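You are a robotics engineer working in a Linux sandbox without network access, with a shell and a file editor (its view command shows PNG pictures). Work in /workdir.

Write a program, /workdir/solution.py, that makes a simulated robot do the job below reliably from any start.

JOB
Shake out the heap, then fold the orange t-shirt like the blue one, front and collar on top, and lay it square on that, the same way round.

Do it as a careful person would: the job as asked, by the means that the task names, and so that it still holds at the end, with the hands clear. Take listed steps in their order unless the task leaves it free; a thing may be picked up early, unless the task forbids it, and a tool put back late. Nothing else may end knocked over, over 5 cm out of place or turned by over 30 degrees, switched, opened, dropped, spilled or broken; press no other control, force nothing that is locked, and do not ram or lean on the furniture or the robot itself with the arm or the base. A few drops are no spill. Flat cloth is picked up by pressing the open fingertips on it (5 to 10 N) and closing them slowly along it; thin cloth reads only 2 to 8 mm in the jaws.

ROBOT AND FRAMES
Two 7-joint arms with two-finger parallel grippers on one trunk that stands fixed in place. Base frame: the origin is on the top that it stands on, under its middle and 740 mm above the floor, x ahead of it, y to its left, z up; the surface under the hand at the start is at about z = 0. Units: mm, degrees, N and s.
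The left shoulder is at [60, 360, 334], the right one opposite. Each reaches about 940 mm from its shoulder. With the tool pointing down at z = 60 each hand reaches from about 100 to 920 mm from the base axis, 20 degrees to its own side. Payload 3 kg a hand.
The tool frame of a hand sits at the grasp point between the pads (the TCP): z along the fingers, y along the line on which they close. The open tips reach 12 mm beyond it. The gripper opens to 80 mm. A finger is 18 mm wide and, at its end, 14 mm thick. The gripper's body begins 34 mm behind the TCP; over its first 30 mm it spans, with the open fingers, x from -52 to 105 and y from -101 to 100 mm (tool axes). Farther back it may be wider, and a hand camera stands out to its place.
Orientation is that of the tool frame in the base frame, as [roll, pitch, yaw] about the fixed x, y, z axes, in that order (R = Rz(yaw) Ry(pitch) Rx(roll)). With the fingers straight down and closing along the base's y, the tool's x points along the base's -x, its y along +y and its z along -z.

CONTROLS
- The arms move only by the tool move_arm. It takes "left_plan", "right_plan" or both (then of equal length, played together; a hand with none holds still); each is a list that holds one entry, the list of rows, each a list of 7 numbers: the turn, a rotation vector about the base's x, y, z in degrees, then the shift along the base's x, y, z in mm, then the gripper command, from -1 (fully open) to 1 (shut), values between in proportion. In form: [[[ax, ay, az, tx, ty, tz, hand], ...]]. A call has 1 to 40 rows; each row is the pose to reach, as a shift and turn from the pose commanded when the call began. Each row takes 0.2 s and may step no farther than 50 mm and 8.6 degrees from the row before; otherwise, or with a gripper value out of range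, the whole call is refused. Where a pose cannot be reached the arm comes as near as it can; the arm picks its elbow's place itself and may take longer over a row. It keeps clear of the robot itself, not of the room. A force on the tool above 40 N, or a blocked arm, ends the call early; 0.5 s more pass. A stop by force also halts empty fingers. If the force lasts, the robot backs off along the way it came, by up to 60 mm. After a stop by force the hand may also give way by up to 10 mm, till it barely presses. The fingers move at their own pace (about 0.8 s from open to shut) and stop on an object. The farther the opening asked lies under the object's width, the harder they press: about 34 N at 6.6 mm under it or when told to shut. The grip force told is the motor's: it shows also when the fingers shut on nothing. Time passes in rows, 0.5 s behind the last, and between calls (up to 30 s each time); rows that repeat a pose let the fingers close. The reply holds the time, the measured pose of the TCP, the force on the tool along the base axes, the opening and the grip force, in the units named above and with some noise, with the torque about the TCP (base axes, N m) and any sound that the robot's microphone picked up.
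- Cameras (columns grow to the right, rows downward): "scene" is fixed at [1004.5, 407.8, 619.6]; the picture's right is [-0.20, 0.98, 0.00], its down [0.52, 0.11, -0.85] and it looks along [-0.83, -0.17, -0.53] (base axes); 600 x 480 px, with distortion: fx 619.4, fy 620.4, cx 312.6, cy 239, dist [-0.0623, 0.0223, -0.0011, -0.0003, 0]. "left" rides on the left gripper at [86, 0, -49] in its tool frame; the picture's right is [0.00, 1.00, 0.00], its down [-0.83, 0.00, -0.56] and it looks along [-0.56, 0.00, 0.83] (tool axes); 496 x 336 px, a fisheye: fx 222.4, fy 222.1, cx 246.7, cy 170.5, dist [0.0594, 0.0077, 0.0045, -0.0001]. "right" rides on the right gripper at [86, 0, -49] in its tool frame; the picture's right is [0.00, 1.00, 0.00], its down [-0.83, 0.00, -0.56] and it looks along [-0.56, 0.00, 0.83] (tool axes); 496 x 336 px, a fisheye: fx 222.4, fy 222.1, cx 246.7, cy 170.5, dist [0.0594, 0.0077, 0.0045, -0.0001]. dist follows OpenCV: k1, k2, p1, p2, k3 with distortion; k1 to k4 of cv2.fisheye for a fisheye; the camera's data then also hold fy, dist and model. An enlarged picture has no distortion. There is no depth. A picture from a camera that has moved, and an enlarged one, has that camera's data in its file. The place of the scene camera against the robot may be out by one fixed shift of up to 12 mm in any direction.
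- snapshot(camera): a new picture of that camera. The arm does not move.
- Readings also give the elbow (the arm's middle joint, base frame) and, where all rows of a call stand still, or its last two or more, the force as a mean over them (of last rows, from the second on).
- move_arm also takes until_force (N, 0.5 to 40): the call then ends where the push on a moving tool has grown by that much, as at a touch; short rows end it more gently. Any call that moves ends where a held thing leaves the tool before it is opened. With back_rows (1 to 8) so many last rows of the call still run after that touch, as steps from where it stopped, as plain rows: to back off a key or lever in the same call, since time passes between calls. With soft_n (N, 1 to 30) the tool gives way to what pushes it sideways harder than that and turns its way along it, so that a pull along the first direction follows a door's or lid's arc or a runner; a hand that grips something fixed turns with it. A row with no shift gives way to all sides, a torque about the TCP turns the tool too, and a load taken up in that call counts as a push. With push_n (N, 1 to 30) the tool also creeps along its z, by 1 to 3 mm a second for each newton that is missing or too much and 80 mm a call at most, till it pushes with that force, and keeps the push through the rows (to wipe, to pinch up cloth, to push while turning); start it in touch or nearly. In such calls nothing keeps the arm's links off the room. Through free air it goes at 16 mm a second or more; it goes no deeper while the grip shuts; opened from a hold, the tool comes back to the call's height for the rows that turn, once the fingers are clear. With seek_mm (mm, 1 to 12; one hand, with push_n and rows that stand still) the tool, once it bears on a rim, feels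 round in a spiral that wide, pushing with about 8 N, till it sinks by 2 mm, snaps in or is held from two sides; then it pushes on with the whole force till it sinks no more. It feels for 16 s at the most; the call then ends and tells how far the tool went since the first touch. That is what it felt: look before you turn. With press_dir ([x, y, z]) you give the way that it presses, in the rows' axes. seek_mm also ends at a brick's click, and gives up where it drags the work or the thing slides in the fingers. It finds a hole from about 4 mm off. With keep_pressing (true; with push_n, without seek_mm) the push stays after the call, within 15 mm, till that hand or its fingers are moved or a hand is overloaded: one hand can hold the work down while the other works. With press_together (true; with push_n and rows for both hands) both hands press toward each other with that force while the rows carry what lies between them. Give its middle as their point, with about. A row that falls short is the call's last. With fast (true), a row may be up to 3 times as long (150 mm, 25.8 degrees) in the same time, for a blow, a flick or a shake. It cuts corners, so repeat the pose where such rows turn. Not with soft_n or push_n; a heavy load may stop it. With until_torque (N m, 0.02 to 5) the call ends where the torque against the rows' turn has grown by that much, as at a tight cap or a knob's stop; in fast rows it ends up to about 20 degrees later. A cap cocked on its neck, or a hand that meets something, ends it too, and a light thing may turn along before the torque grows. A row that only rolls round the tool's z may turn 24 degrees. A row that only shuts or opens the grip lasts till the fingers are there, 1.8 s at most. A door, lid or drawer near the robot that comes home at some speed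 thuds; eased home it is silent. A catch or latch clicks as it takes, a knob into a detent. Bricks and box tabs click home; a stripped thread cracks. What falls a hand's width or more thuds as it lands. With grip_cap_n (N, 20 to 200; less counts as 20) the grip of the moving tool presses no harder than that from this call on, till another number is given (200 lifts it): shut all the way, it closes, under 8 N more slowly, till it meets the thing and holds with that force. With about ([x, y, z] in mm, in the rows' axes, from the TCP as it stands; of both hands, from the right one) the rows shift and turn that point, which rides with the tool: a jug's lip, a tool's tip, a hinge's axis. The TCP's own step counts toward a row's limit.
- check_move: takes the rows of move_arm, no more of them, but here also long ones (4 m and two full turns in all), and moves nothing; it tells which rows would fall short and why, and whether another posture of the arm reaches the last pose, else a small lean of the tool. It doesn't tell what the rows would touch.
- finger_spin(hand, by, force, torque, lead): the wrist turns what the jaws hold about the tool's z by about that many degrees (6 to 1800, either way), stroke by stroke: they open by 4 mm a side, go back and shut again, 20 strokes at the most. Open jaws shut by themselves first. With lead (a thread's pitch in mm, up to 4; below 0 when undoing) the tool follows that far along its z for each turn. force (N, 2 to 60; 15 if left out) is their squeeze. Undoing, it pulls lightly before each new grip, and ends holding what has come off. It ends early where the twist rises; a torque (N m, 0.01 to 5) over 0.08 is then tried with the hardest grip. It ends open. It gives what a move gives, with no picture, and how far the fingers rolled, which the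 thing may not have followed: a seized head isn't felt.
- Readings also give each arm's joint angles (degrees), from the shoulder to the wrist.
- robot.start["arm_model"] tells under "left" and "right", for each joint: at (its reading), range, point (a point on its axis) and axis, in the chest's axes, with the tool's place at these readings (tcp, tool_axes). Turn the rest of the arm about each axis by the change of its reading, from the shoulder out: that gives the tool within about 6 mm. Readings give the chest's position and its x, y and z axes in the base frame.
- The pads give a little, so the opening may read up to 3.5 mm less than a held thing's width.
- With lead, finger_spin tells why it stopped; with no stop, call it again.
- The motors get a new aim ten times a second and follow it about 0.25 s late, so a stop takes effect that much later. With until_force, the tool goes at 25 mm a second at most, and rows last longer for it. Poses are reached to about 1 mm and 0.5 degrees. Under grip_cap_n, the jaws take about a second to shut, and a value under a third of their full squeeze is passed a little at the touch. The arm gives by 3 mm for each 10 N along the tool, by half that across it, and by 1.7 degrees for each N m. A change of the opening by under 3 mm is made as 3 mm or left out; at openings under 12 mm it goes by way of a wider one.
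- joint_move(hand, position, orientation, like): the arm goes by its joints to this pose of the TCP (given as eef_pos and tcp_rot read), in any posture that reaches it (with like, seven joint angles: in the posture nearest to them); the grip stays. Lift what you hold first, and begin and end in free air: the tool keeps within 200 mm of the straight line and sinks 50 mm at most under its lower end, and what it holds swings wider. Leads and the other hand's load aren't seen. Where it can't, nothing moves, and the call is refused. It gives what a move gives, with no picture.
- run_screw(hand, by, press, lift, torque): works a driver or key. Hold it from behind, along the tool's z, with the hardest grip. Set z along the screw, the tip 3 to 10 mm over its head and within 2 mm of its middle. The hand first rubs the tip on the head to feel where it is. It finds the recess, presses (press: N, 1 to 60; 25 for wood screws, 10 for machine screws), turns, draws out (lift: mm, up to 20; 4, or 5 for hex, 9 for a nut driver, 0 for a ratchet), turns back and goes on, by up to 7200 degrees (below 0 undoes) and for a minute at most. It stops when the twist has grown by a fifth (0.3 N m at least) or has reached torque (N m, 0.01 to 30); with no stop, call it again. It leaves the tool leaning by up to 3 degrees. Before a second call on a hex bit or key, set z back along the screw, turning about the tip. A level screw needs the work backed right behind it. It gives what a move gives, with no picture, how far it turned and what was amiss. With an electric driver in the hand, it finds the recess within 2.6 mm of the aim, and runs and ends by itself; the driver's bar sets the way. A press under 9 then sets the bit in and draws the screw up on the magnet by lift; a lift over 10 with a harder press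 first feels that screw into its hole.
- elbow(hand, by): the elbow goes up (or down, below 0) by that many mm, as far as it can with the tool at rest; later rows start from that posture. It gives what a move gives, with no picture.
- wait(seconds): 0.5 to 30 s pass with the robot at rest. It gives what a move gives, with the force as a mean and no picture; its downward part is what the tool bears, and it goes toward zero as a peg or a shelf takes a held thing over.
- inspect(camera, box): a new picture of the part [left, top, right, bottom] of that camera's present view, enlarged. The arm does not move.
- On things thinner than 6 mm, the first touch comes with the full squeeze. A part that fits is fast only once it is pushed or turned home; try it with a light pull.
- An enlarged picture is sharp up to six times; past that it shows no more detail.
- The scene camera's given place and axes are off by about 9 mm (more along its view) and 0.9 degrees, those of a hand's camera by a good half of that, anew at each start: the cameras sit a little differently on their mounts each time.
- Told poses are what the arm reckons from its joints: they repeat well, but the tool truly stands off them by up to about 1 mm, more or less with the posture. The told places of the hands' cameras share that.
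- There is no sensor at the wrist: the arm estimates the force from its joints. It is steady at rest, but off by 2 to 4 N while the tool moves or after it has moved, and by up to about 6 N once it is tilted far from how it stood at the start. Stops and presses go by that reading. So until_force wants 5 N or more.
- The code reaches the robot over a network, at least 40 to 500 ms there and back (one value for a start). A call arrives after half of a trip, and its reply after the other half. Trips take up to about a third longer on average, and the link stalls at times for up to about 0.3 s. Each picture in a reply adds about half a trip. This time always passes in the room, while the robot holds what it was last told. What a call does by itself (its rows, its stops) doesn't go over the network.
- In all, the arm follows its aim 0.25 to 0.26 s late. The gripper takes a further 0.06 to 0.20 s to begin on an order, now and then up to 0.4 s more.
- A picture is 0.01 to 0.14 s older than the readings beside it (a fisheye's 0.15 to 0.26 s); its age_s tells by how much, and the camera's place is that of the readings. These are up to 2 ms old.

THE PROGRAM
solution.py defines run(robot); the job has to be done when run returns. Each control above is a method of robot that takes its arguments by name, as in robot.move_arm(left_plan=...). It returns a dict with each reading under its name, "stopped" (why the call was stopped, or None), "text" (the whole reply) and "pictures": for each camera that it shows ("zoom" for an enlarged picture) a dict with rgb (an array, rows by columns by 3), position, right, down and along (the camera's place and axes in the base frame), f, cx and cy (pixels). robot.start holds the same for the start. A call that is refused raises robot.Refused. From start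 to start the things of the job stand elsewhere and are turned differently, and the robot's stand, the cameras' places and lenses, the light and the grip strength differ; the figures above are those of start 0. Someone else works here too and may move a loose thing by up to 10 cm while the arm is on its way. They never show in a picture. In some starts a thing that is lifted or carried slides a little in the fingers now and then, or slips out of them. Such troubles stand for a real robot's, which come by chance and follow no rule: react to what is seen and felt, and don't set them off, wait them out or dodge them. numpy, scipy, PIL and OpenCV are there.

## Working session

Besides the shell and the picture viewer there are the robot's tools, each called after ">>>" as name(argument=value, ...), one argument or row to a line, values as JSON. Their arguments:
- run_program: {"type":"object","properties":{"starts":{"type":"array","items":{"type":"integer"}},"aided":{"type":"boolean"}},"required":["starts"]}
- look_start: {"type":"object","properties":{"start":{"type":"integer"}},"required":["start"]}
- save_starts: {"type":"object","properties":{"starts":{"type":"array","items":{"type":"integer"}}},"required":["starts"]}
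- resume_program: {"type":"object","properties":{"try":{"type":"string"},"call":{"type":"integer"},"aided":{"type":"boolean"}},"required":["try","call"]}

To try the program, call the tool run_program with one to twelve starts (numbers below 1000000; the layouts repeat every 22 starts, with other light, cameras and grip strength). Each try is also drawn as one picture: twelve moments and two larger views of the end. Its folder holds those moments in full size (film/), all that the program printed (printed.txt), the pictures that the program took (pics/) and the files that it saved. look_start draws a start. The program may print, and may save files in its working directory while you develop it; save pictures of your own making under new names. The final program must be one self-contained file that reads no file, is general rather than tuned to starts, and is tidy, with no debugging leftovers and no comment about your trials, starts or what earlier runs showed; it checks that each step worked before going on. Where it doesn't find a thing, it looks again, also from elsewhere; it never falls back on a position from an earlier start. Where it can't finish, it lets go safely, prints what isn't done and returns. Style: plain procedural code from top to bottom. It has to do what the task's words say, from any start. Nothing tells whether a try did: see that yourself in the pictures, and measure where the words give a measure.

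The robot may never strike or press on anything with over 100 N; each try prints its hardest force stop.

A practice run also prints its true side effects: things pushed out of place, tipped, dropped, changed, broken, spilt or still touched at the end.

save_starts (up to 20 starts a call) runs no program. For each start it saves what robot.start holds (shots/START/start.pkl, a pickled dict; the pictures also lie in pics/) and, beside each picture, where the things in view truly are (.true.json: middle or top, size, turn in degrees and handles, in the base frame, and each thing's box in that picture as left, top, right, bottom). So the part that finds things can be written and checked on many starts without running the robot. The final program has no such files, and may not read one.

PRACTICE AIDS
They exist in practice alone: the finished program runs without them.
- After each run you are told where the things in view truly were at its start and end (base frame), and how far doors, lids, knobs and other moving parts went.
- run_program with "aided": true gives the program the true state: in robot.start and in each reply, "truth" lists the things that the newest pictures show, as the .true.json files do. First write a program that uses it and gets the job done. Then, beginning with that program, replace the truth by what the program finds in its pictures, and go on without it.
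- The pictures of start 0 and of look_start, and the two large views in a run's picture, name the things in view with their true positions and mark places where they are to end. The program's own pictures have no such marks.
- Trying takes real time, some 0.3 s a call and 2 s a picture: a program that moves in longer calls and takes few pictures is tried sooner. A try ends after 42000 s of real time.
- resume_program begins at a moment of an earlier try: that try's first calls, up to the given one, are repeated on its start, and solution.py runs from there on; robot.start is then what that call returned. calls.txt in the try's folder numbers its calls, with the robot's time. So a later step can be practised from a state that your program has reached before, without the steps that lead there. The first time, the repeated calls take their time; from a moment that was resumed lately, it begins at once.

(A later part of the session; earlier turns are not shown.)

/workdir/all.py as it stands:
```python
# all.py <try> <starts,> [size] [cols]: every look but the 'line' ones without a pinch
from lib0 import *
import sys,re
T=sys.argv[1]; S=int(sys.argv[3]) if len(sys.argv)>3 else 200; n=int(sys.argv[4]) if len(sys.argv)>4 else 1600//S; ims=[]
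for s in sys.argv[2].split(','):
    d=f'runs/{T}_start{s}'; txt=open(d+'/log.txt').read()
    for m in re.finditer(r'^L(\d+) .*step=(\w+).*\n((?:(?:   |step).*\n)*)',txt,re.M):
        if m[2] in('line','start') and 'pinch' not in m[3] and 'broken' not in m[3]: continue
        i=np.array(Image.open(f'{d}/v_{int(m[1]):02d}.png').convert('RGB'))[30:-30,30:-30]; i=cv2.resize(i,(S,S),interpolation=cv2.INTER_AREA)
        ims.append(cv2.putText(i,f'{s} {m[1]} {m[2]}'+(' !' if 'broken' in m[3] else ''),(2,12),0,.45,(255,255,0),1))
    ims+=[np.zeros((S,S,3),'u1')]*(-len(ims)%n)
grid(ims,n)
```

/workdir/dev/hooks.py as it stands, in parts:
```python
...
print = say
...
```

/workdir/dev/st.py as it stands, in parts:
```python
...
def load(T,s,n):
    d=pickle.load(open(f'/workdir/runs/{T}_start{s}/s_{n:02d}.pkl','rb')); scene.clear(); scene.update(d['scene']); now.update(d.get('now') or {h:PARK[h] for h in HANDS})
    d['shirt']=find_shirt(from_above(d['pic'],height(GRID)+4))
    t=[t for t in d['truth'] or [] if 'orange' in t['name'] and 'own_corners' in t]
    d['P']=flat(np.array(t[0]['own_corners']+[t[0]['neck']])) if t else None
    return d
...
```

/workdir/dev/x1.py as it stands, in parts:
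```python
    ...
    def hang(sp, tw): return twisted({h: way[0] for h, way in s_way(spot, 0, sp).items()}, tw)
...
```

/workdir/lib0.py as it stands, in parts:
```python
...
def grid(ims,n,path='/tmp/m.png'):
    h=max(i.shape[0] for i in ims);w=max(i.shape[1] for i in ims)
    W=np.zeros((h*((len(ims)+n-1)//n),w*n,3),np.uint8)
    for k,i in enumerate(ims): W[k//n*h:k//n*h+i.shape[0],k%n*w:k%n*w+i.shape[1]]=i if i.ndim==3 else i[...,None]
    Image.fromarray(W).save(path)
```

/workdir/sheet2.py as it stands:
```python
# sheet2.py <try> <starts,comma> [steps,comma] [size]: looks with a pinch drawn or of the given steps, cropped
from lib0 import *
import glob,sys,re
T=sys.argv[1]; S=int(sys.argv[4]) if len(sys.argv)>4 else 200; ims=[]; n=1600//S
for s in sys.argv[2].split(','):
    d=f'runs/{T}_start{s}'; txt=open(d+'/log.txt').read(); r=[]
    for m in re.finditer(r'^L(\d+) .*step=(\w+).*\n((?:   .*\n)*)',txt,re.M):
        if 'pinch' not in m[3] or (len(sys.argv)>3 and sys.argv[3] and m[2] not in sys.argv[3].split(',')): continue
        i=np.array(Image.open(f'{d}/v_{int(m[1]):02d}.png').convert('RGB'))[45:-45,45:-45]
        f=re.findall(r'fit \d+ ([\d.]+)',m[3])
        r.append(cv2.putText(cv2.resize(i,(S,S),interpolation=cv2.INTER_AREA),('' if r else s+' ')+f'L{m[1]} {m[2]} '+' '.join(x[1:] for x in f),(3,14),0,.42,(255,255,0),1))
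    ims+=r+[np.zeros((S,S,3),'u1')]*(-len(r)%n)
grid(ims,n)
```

```bash
cd /workdir && python3 sheet2.py 038 183,185,190 hem,sleeve,corner,foldedX 260; grep -h "laid hem\|   top " runs/038_start*/log.txt | cut -c1-170
```

```text
   laid hem (444,-145)@-15 t=400 c=152 l[158, 64, 49, -105, 0, 0] op 4.1 r[92, -184, 49, 75, 40, 18] op 2.0
   top (-14,-20)@-5 True [[167, 214, 217], [170, 218, 205]]
   laid hem (300,0)@0 t=242 c=99 l[110, 128, 175, -90, 26, -11] op 3.5 r[110, -128, 175, 90, 26, 11] op 3.9
   top (-3,-25)@-9 True [[170, 208, 191], [168, 157, 149]]
   laid hem (477,111)@38 t=353 c=138 l[137, 12, 49, -52, 22, -10] op 4.2 r[293, -192, 49, 128, 6, 1] op 3.5
   top (-7,-5)@-0 False [[155, 217, 201], [160, 220, 209]]
   laid hem (330,0)@0 t=142 c=62 l[110, 128, 148, -90, 27, -12] op 3.0 r[110, -128, 148, 90, 27, 12] op 3.3
   top (22,20)@7 True [[127, 156, 139], [169, 190, 179]]
   laid hem (330,0)@0 t=432 c=183 l[110, 128, 148, -90, 27, -12] op 3.9 r[110, -128, 148, 90, 27, 12] op 3.0
   top (-8,8)@-0 True [[141, 181, 168], [168, 195, 183]]
   laid hem (313,10)@7 t=342 c=148 l[108, 112, 175, -82, 20, -9] op 4.5 r[142, -142, 175, 98, 24, 10] op 2.9
   top (13,-21)@-5 True [[171, 185, 174], [147, 159, 160]]
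   laid hem (485,-30)@0 t=221 c=96 l[155, 98, 49, -90, 11, -4] op 2.2 r[155, -158, 49, 90, 26, 10] op 2.9
   top (-5,-24)@-5 True [[174, 214, 214], [178, 188, 181]]
   laid hem (370,15)@0 t=206 c=96 l[110, 143, 112, -90, 31, -14] op 2.1 r[110, -113, 112, 90, 24, 11] op 3.6
   top (27,-0)@-0 True [[177, 184, 169], [164, 167, 157]]
   laid hem (398,38)@7 t=178 c=70 l[93, 127, 85, -82, 29, -13] op 4.6 r[127, -127, 85, 98, 24, 10] op 4.8
   top (-4,49)@10 False [[113, 159, 153], [177, 224, 214]]
   laid hem (398,38)@7 t=294 c=113 l[93, 127, 85, -82, 29, -13] op 4.3 r[127, -127, 85, 98, 24, 10] op 3.1
   top (9,3)@0 True [[162, 216, 215], [172, 209, 197]]
   laid hem (440,15)@0 t=194 c=80 l[110, 143, 49, -90, 29, -13] op 3.8 r[110, -113, 49, 90, 20, 9] op 4.0
   top (-97,-167)@-6 False [[0, 223, 0], [0, 4, 19]]
   laid hem (440,15)@0 t=316 c=128 l[110, 143, 49, -90, 29, -13] op 3.8 r[110, -113, 49, 90, 20, 9] op 3.1
   top (-8,-13)@-2 False [[178, 187, 173], [136, 190, 184]]
   laid hem (340,0)@0 t=258 c=97 l[110, 128, 139, -90, 27, -12] op 3.5 r[110, -128, 139, 90, 27, 12] op 2.8
   top (24,29)@7 False [[149, 137, 121], [172, 194, 180]]
```

View /tmp/m.png

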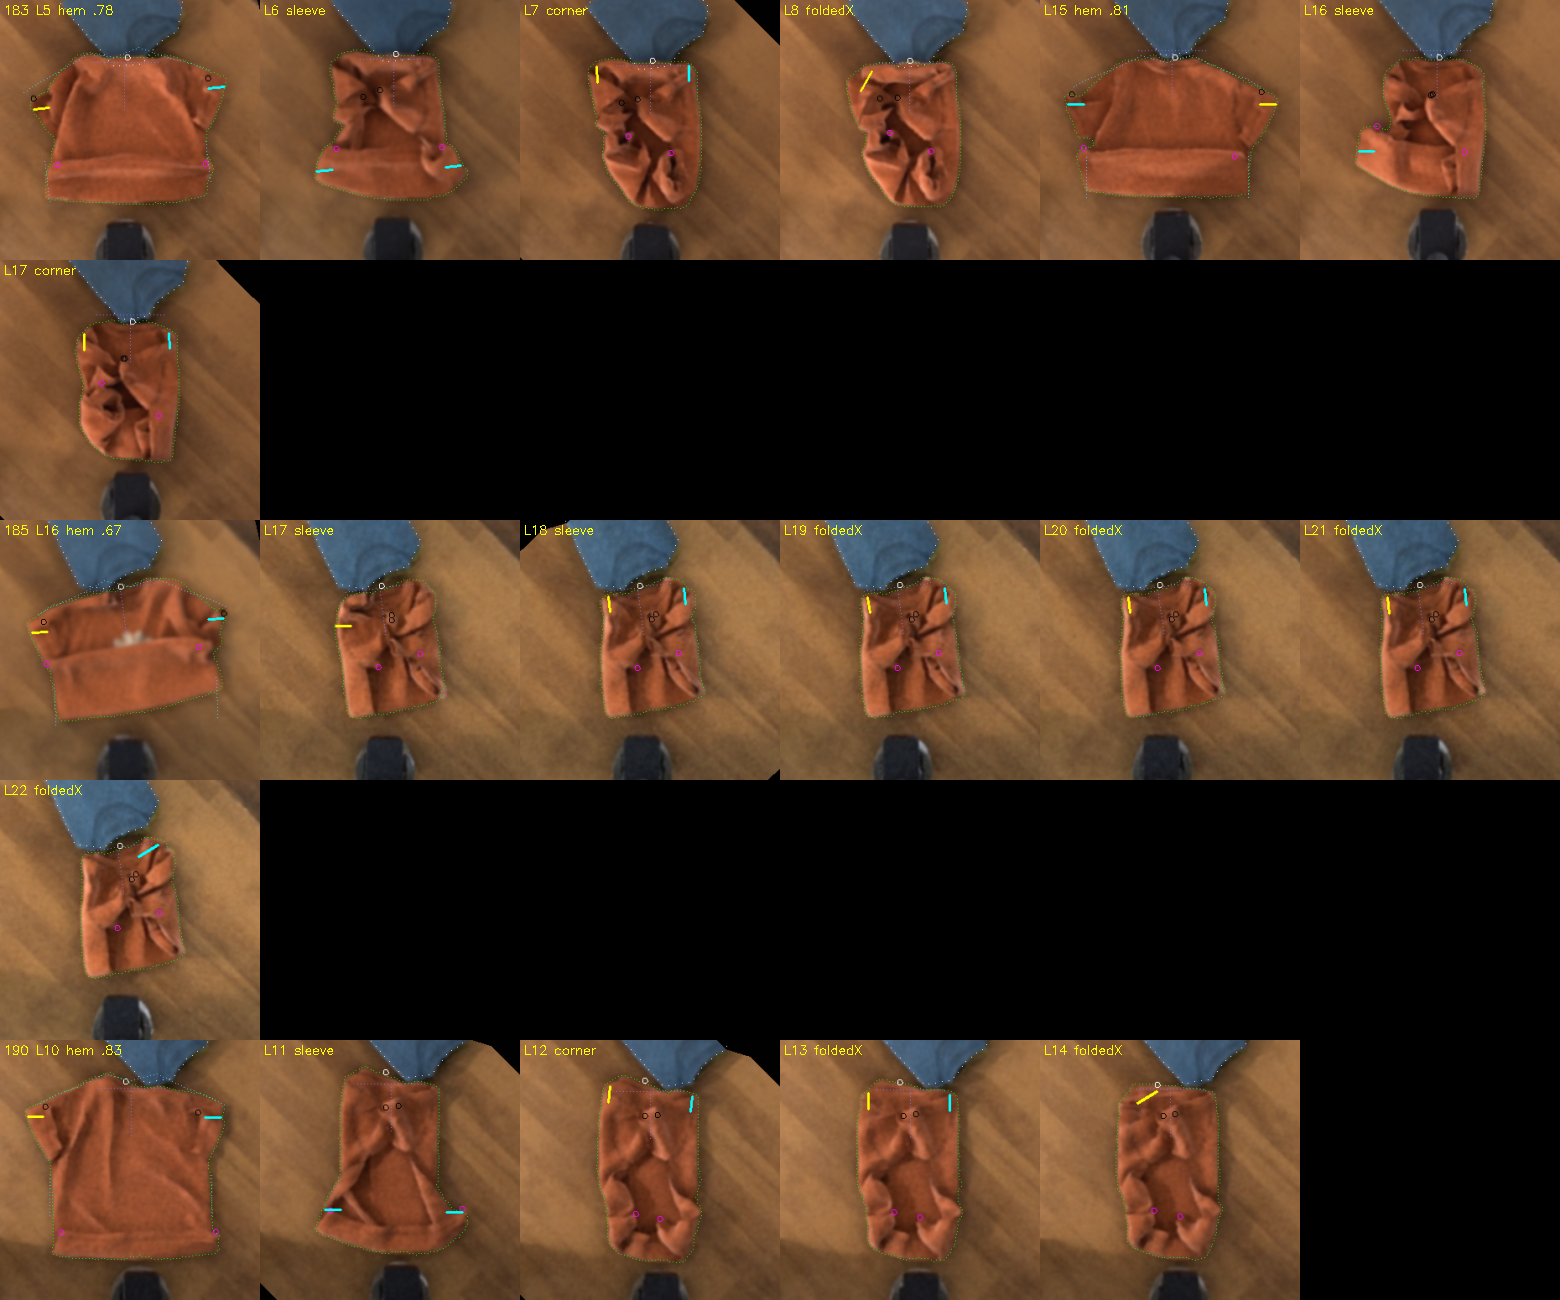

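```bash
cd /workdir && ls runs/038_start183/film | tail -4; python3 - <<'E'
from lib0 import *
import glob
ims=[]
for f in ['runs/038_start187/z_13.png','runs/038_start195/z_14.png']+[sorted(glob.glob(f'runs/038_start{s}/x_*done.png'))[-1] for s in (187,195,183)]+[sorted(glob.glob(f'runs/038_start183/x_*hang.png'))[-1]]:
    i=np.array(Image.open(f).convert('RGB')); k=500/max(i.shape[:2]); i=cv2.resize(i,None,fx=k,fy=k); o=np.zeros((500,500,3),'u1'); o[:i.shape[0],:i.shape[1]]=i[:500,:500]; ims.append(o)
grid(ims,3)
E
grep -h "hang\|   true\|   shape" runs/038_start{187,195,183,179}/log.txt | cut -c1-220
```

```text
08_296s.png
09_372s.png
10_460s.png
11_546s.png
   hang [[[15, -21, 99], [52, -27, 92], [25, -82, 341], [23, 54, 355], [-30, 0, 437], [8, -7, 285]]]
   true [[[66, -9, 53], [78, -29, 51], [12, -58, 58], [20, 67, 51], [92, -3, 65], [-5, 0, 57]]] [([605.0, 92.0, 30.0], 141.0)] (604,93)@-129
   shape [([[-88, 73, 61], [-92, -74, 47], [84, -81, 55], [80, 76, 56]], 92.0, 0.24)]
   hang [[[21, 7, 113], [27, -72, 83], [17, -4, 323], [34, 28, 381], [-26, -23, 426], [9, -3, 288]]]
   true [[[66, 6, 50], [69, -86, 46], [-20, -16, 54], [50, 20, 51], [101, -20, 43], [-5, -3, 55]]] [([527.0, -8.0, 30.0], 139.0)] (527,-8)@-131
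   shape [([[-88, 83, 57], [-94, -95, 61], [72, -93, 40], [93, 74, 53]], 83.0, 0.3)]
   hang [[[56, 62, 95], [66, -50, 119], [1, 5, 377], [-2, -5, 347], [-33, 9, 430], [3, -4, 293]]]
   hang [[[26, -11, 305], [2, -10, 294], [-26, -11, 392], [-1, 7, 377], [-52, -5, 425], [5, -3, 322]]]
   true [[[-59, -19, 45], [-47, -2, 67], [13, -14, 56], [38, -29, 51], [50, -15, 52], [-31, -5, 62]]] [([394.0, 12.0, 30.0], 151.0)] (392,12)@-120
   shape [([[-90, 65, 81], [-85, -83, 63], [64, -87, 49], [70, 79, 57]], 103.0, 0.23)]
```

View /tmp/m.png

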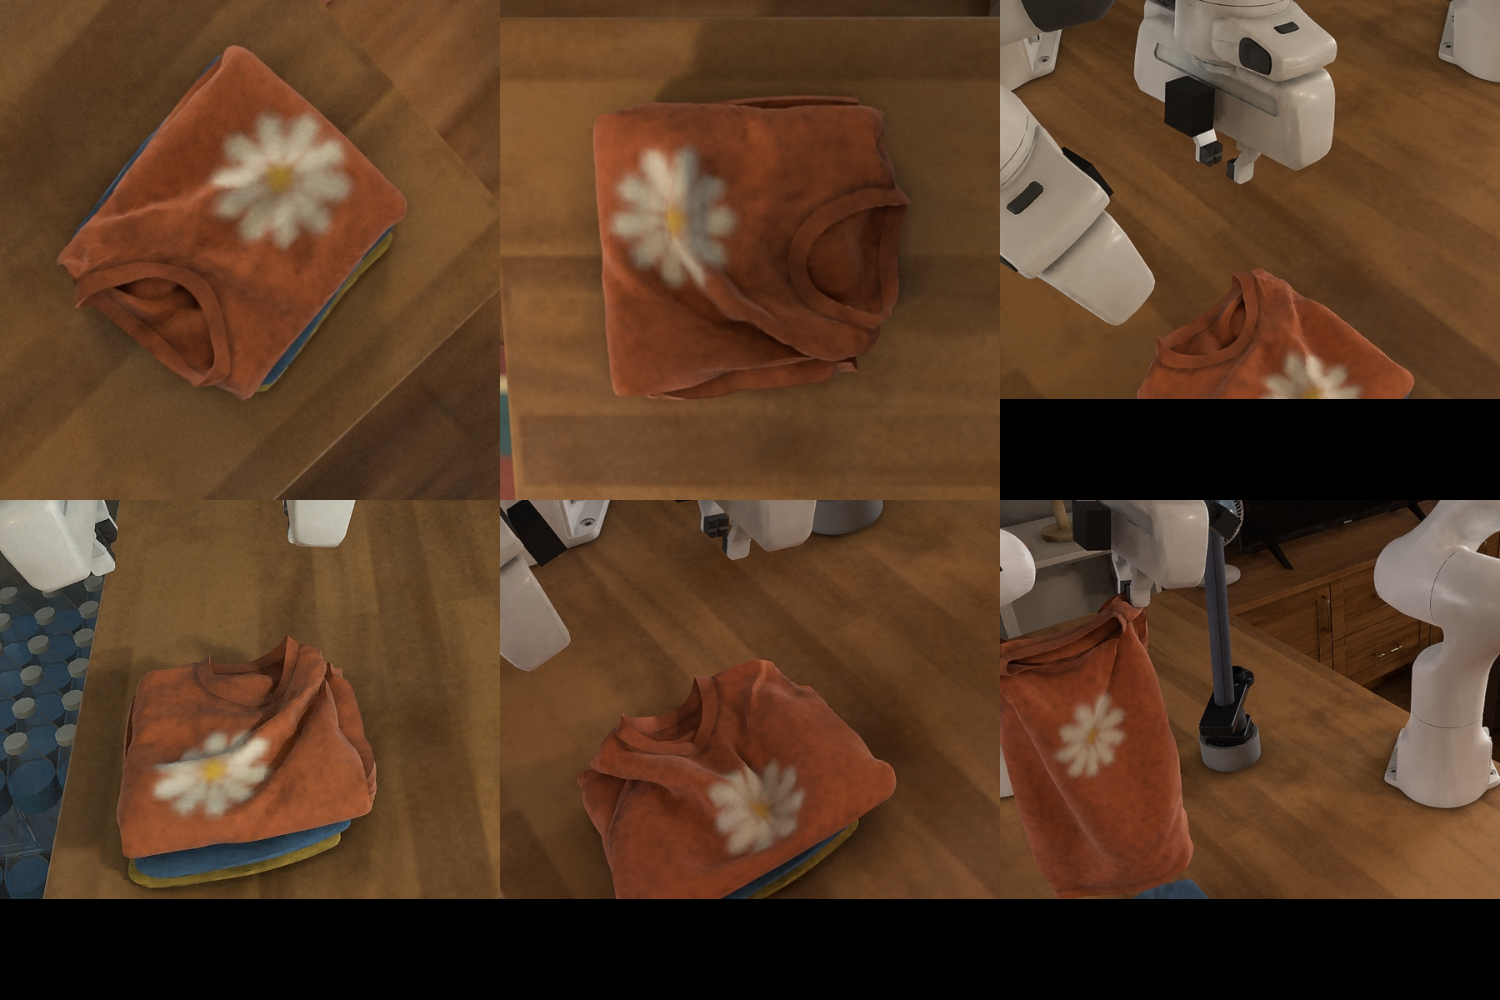

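View /workdir/runs/038_start183/film.png

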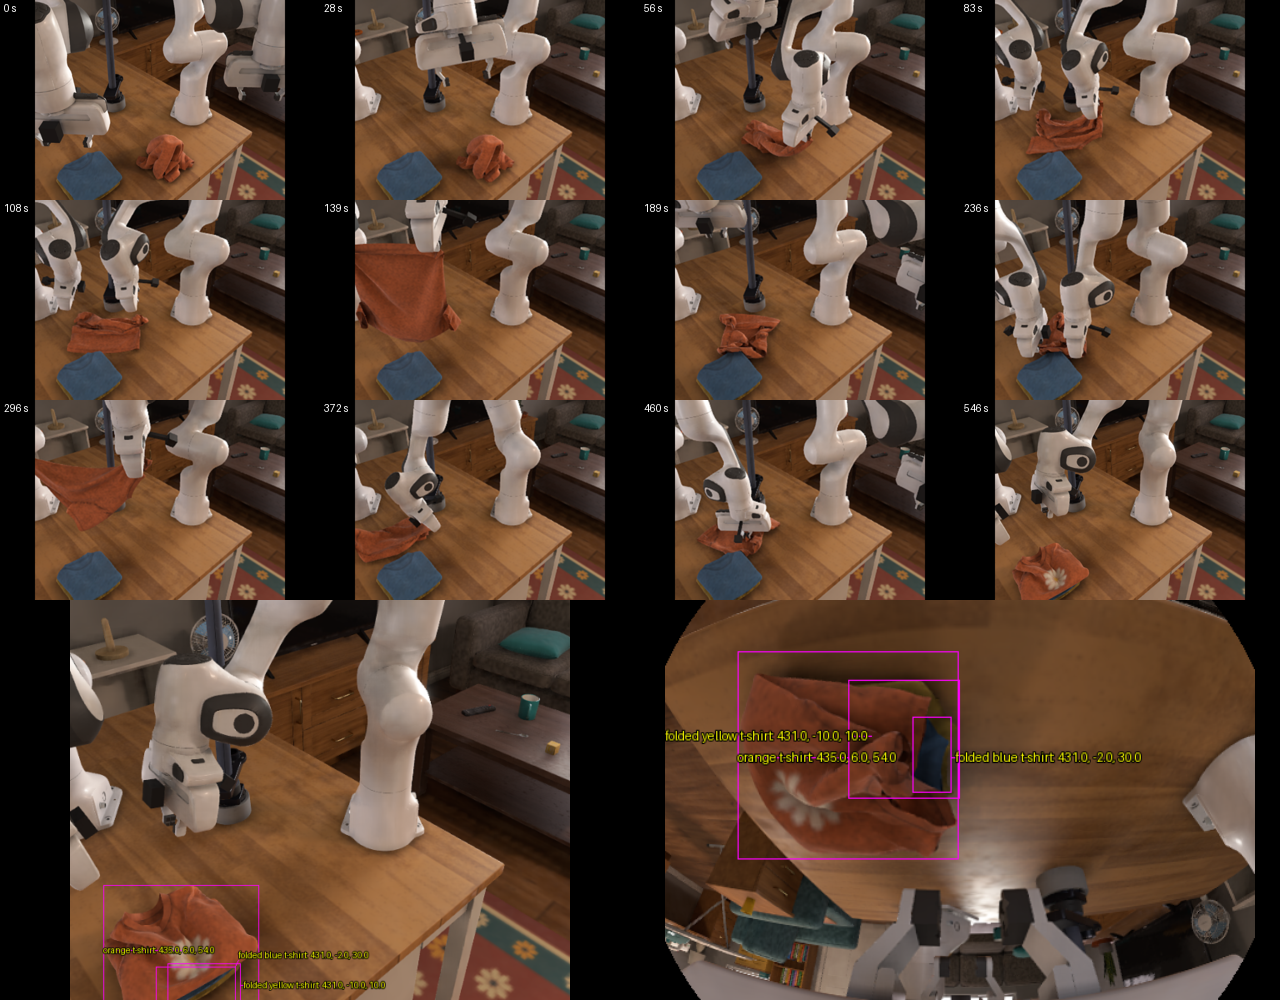

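```bash
cd /workdir
ls runs/036_start*/m_*.pkl | head -20; grep -n "m_" dev/x36.py | head -3; python3 - <<'E'
exec(open('/workdir/dev/st.py').read())
from lib0 import grid
ims=[]
for f in sorted(glob.glob('runs/036_start*/m_*.pkl'))[:6]:
    d=pickle.load(open(f,'rb')); print(f,type(d),list(d) if isinstance(d,dict) else len(d))
E
```

```text
runs/036_start154/m_lay10.pkl
runs/036_start154/m_lay11.pkl
runs/036_start154/m_peel1.pkl
runs/036_start157/m_hang.pkl
runs/036_start157/m_lay10.pkl
runs/036_start157/m_lay11.pkl
runs/036_start157/m_peel1.pkl
runs/036_start158/m_lay10.pkl
runs/036_start158/m_lay11.pkl
runs/036_start158/m_peel1.pkl
runs/036_start159/m_hang.pkl
runs/036_start159/m_lay10.pkl
runs/036_start159/m_lay11.pkl
runs/036_start159/m_peel1.pkl
runs/036_start161/m_hang.pkl
runs/036_start161/m_lay10.pkl
runs/036_start161/m_lay11.pkl
runs/036_start161/m_peel1.pkl
runs/036_start162/m_lay10.pkl
runs/036_start162/m_lay11.pkl
8:    pickle.dump({"pics": pics, "scene": dict(scene), "frame": frame, "truth": _V.get("truth"), "now": {h: now[h] for h in HANDS}}, open(f"m_{tag}.pkl", "wb"))
runs/036_start154/m_lay10.pkl <class 'dict'> ['pics', 'scene', 'frame', 'truth', 'now']
runs/036_start154/m_lay11.pkl <class 'dict'> ['pics', 'scene', 'frame', 'truth', 'now']
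runs/036_start154/m_peel1.pkl <class 'dict'> ['pics', 'scene', 'frame', 'truth', 'now']
runs/036_start157/m_hang.pkl <class 'dict'> ['pics', 'scene', 'frame', 'truth', 'now']
runs/036_start157/m_lay10.pkl <class 'dict'> ['pics', 'scene', 'frame', 'truth', 'now']
runs/036_start157/m_lay11.pkl <class 'dict'> ['pics', 'scene', 'frame', 'truth', 'now']
```

```bash
cd /workdir && wc -l dev/parts/*.py && cat build.sh
```

```text
  118 dev/parts/1_head.py
  186 dev/parts/2_arms.py
  357 dev/parts/3_sight.py
  147 dev/parts/4_cloth.py
  200 dev/parts/5_spread.py
  209 dev/parts/6_fold.py
 1217 total
#!/bin/bash
cd /workdir; cat dev/parts/[1-6]_*.py > dev/core.py
sed 's/^    return np.min(np.broadcast_arrays(\*margins), 0)/    now["m"] = [now.get("m", [0])[-1], (list(poses), np.array(np.broadcast_arrays(*margins)))]; return np.min(np.broadcast_arrays(*margins), 0)/' dev/core.py | cat - dev/hooks.py "$@" > solution.py; python3 -m py_compile solution.py && wc -l dev/core.py
```

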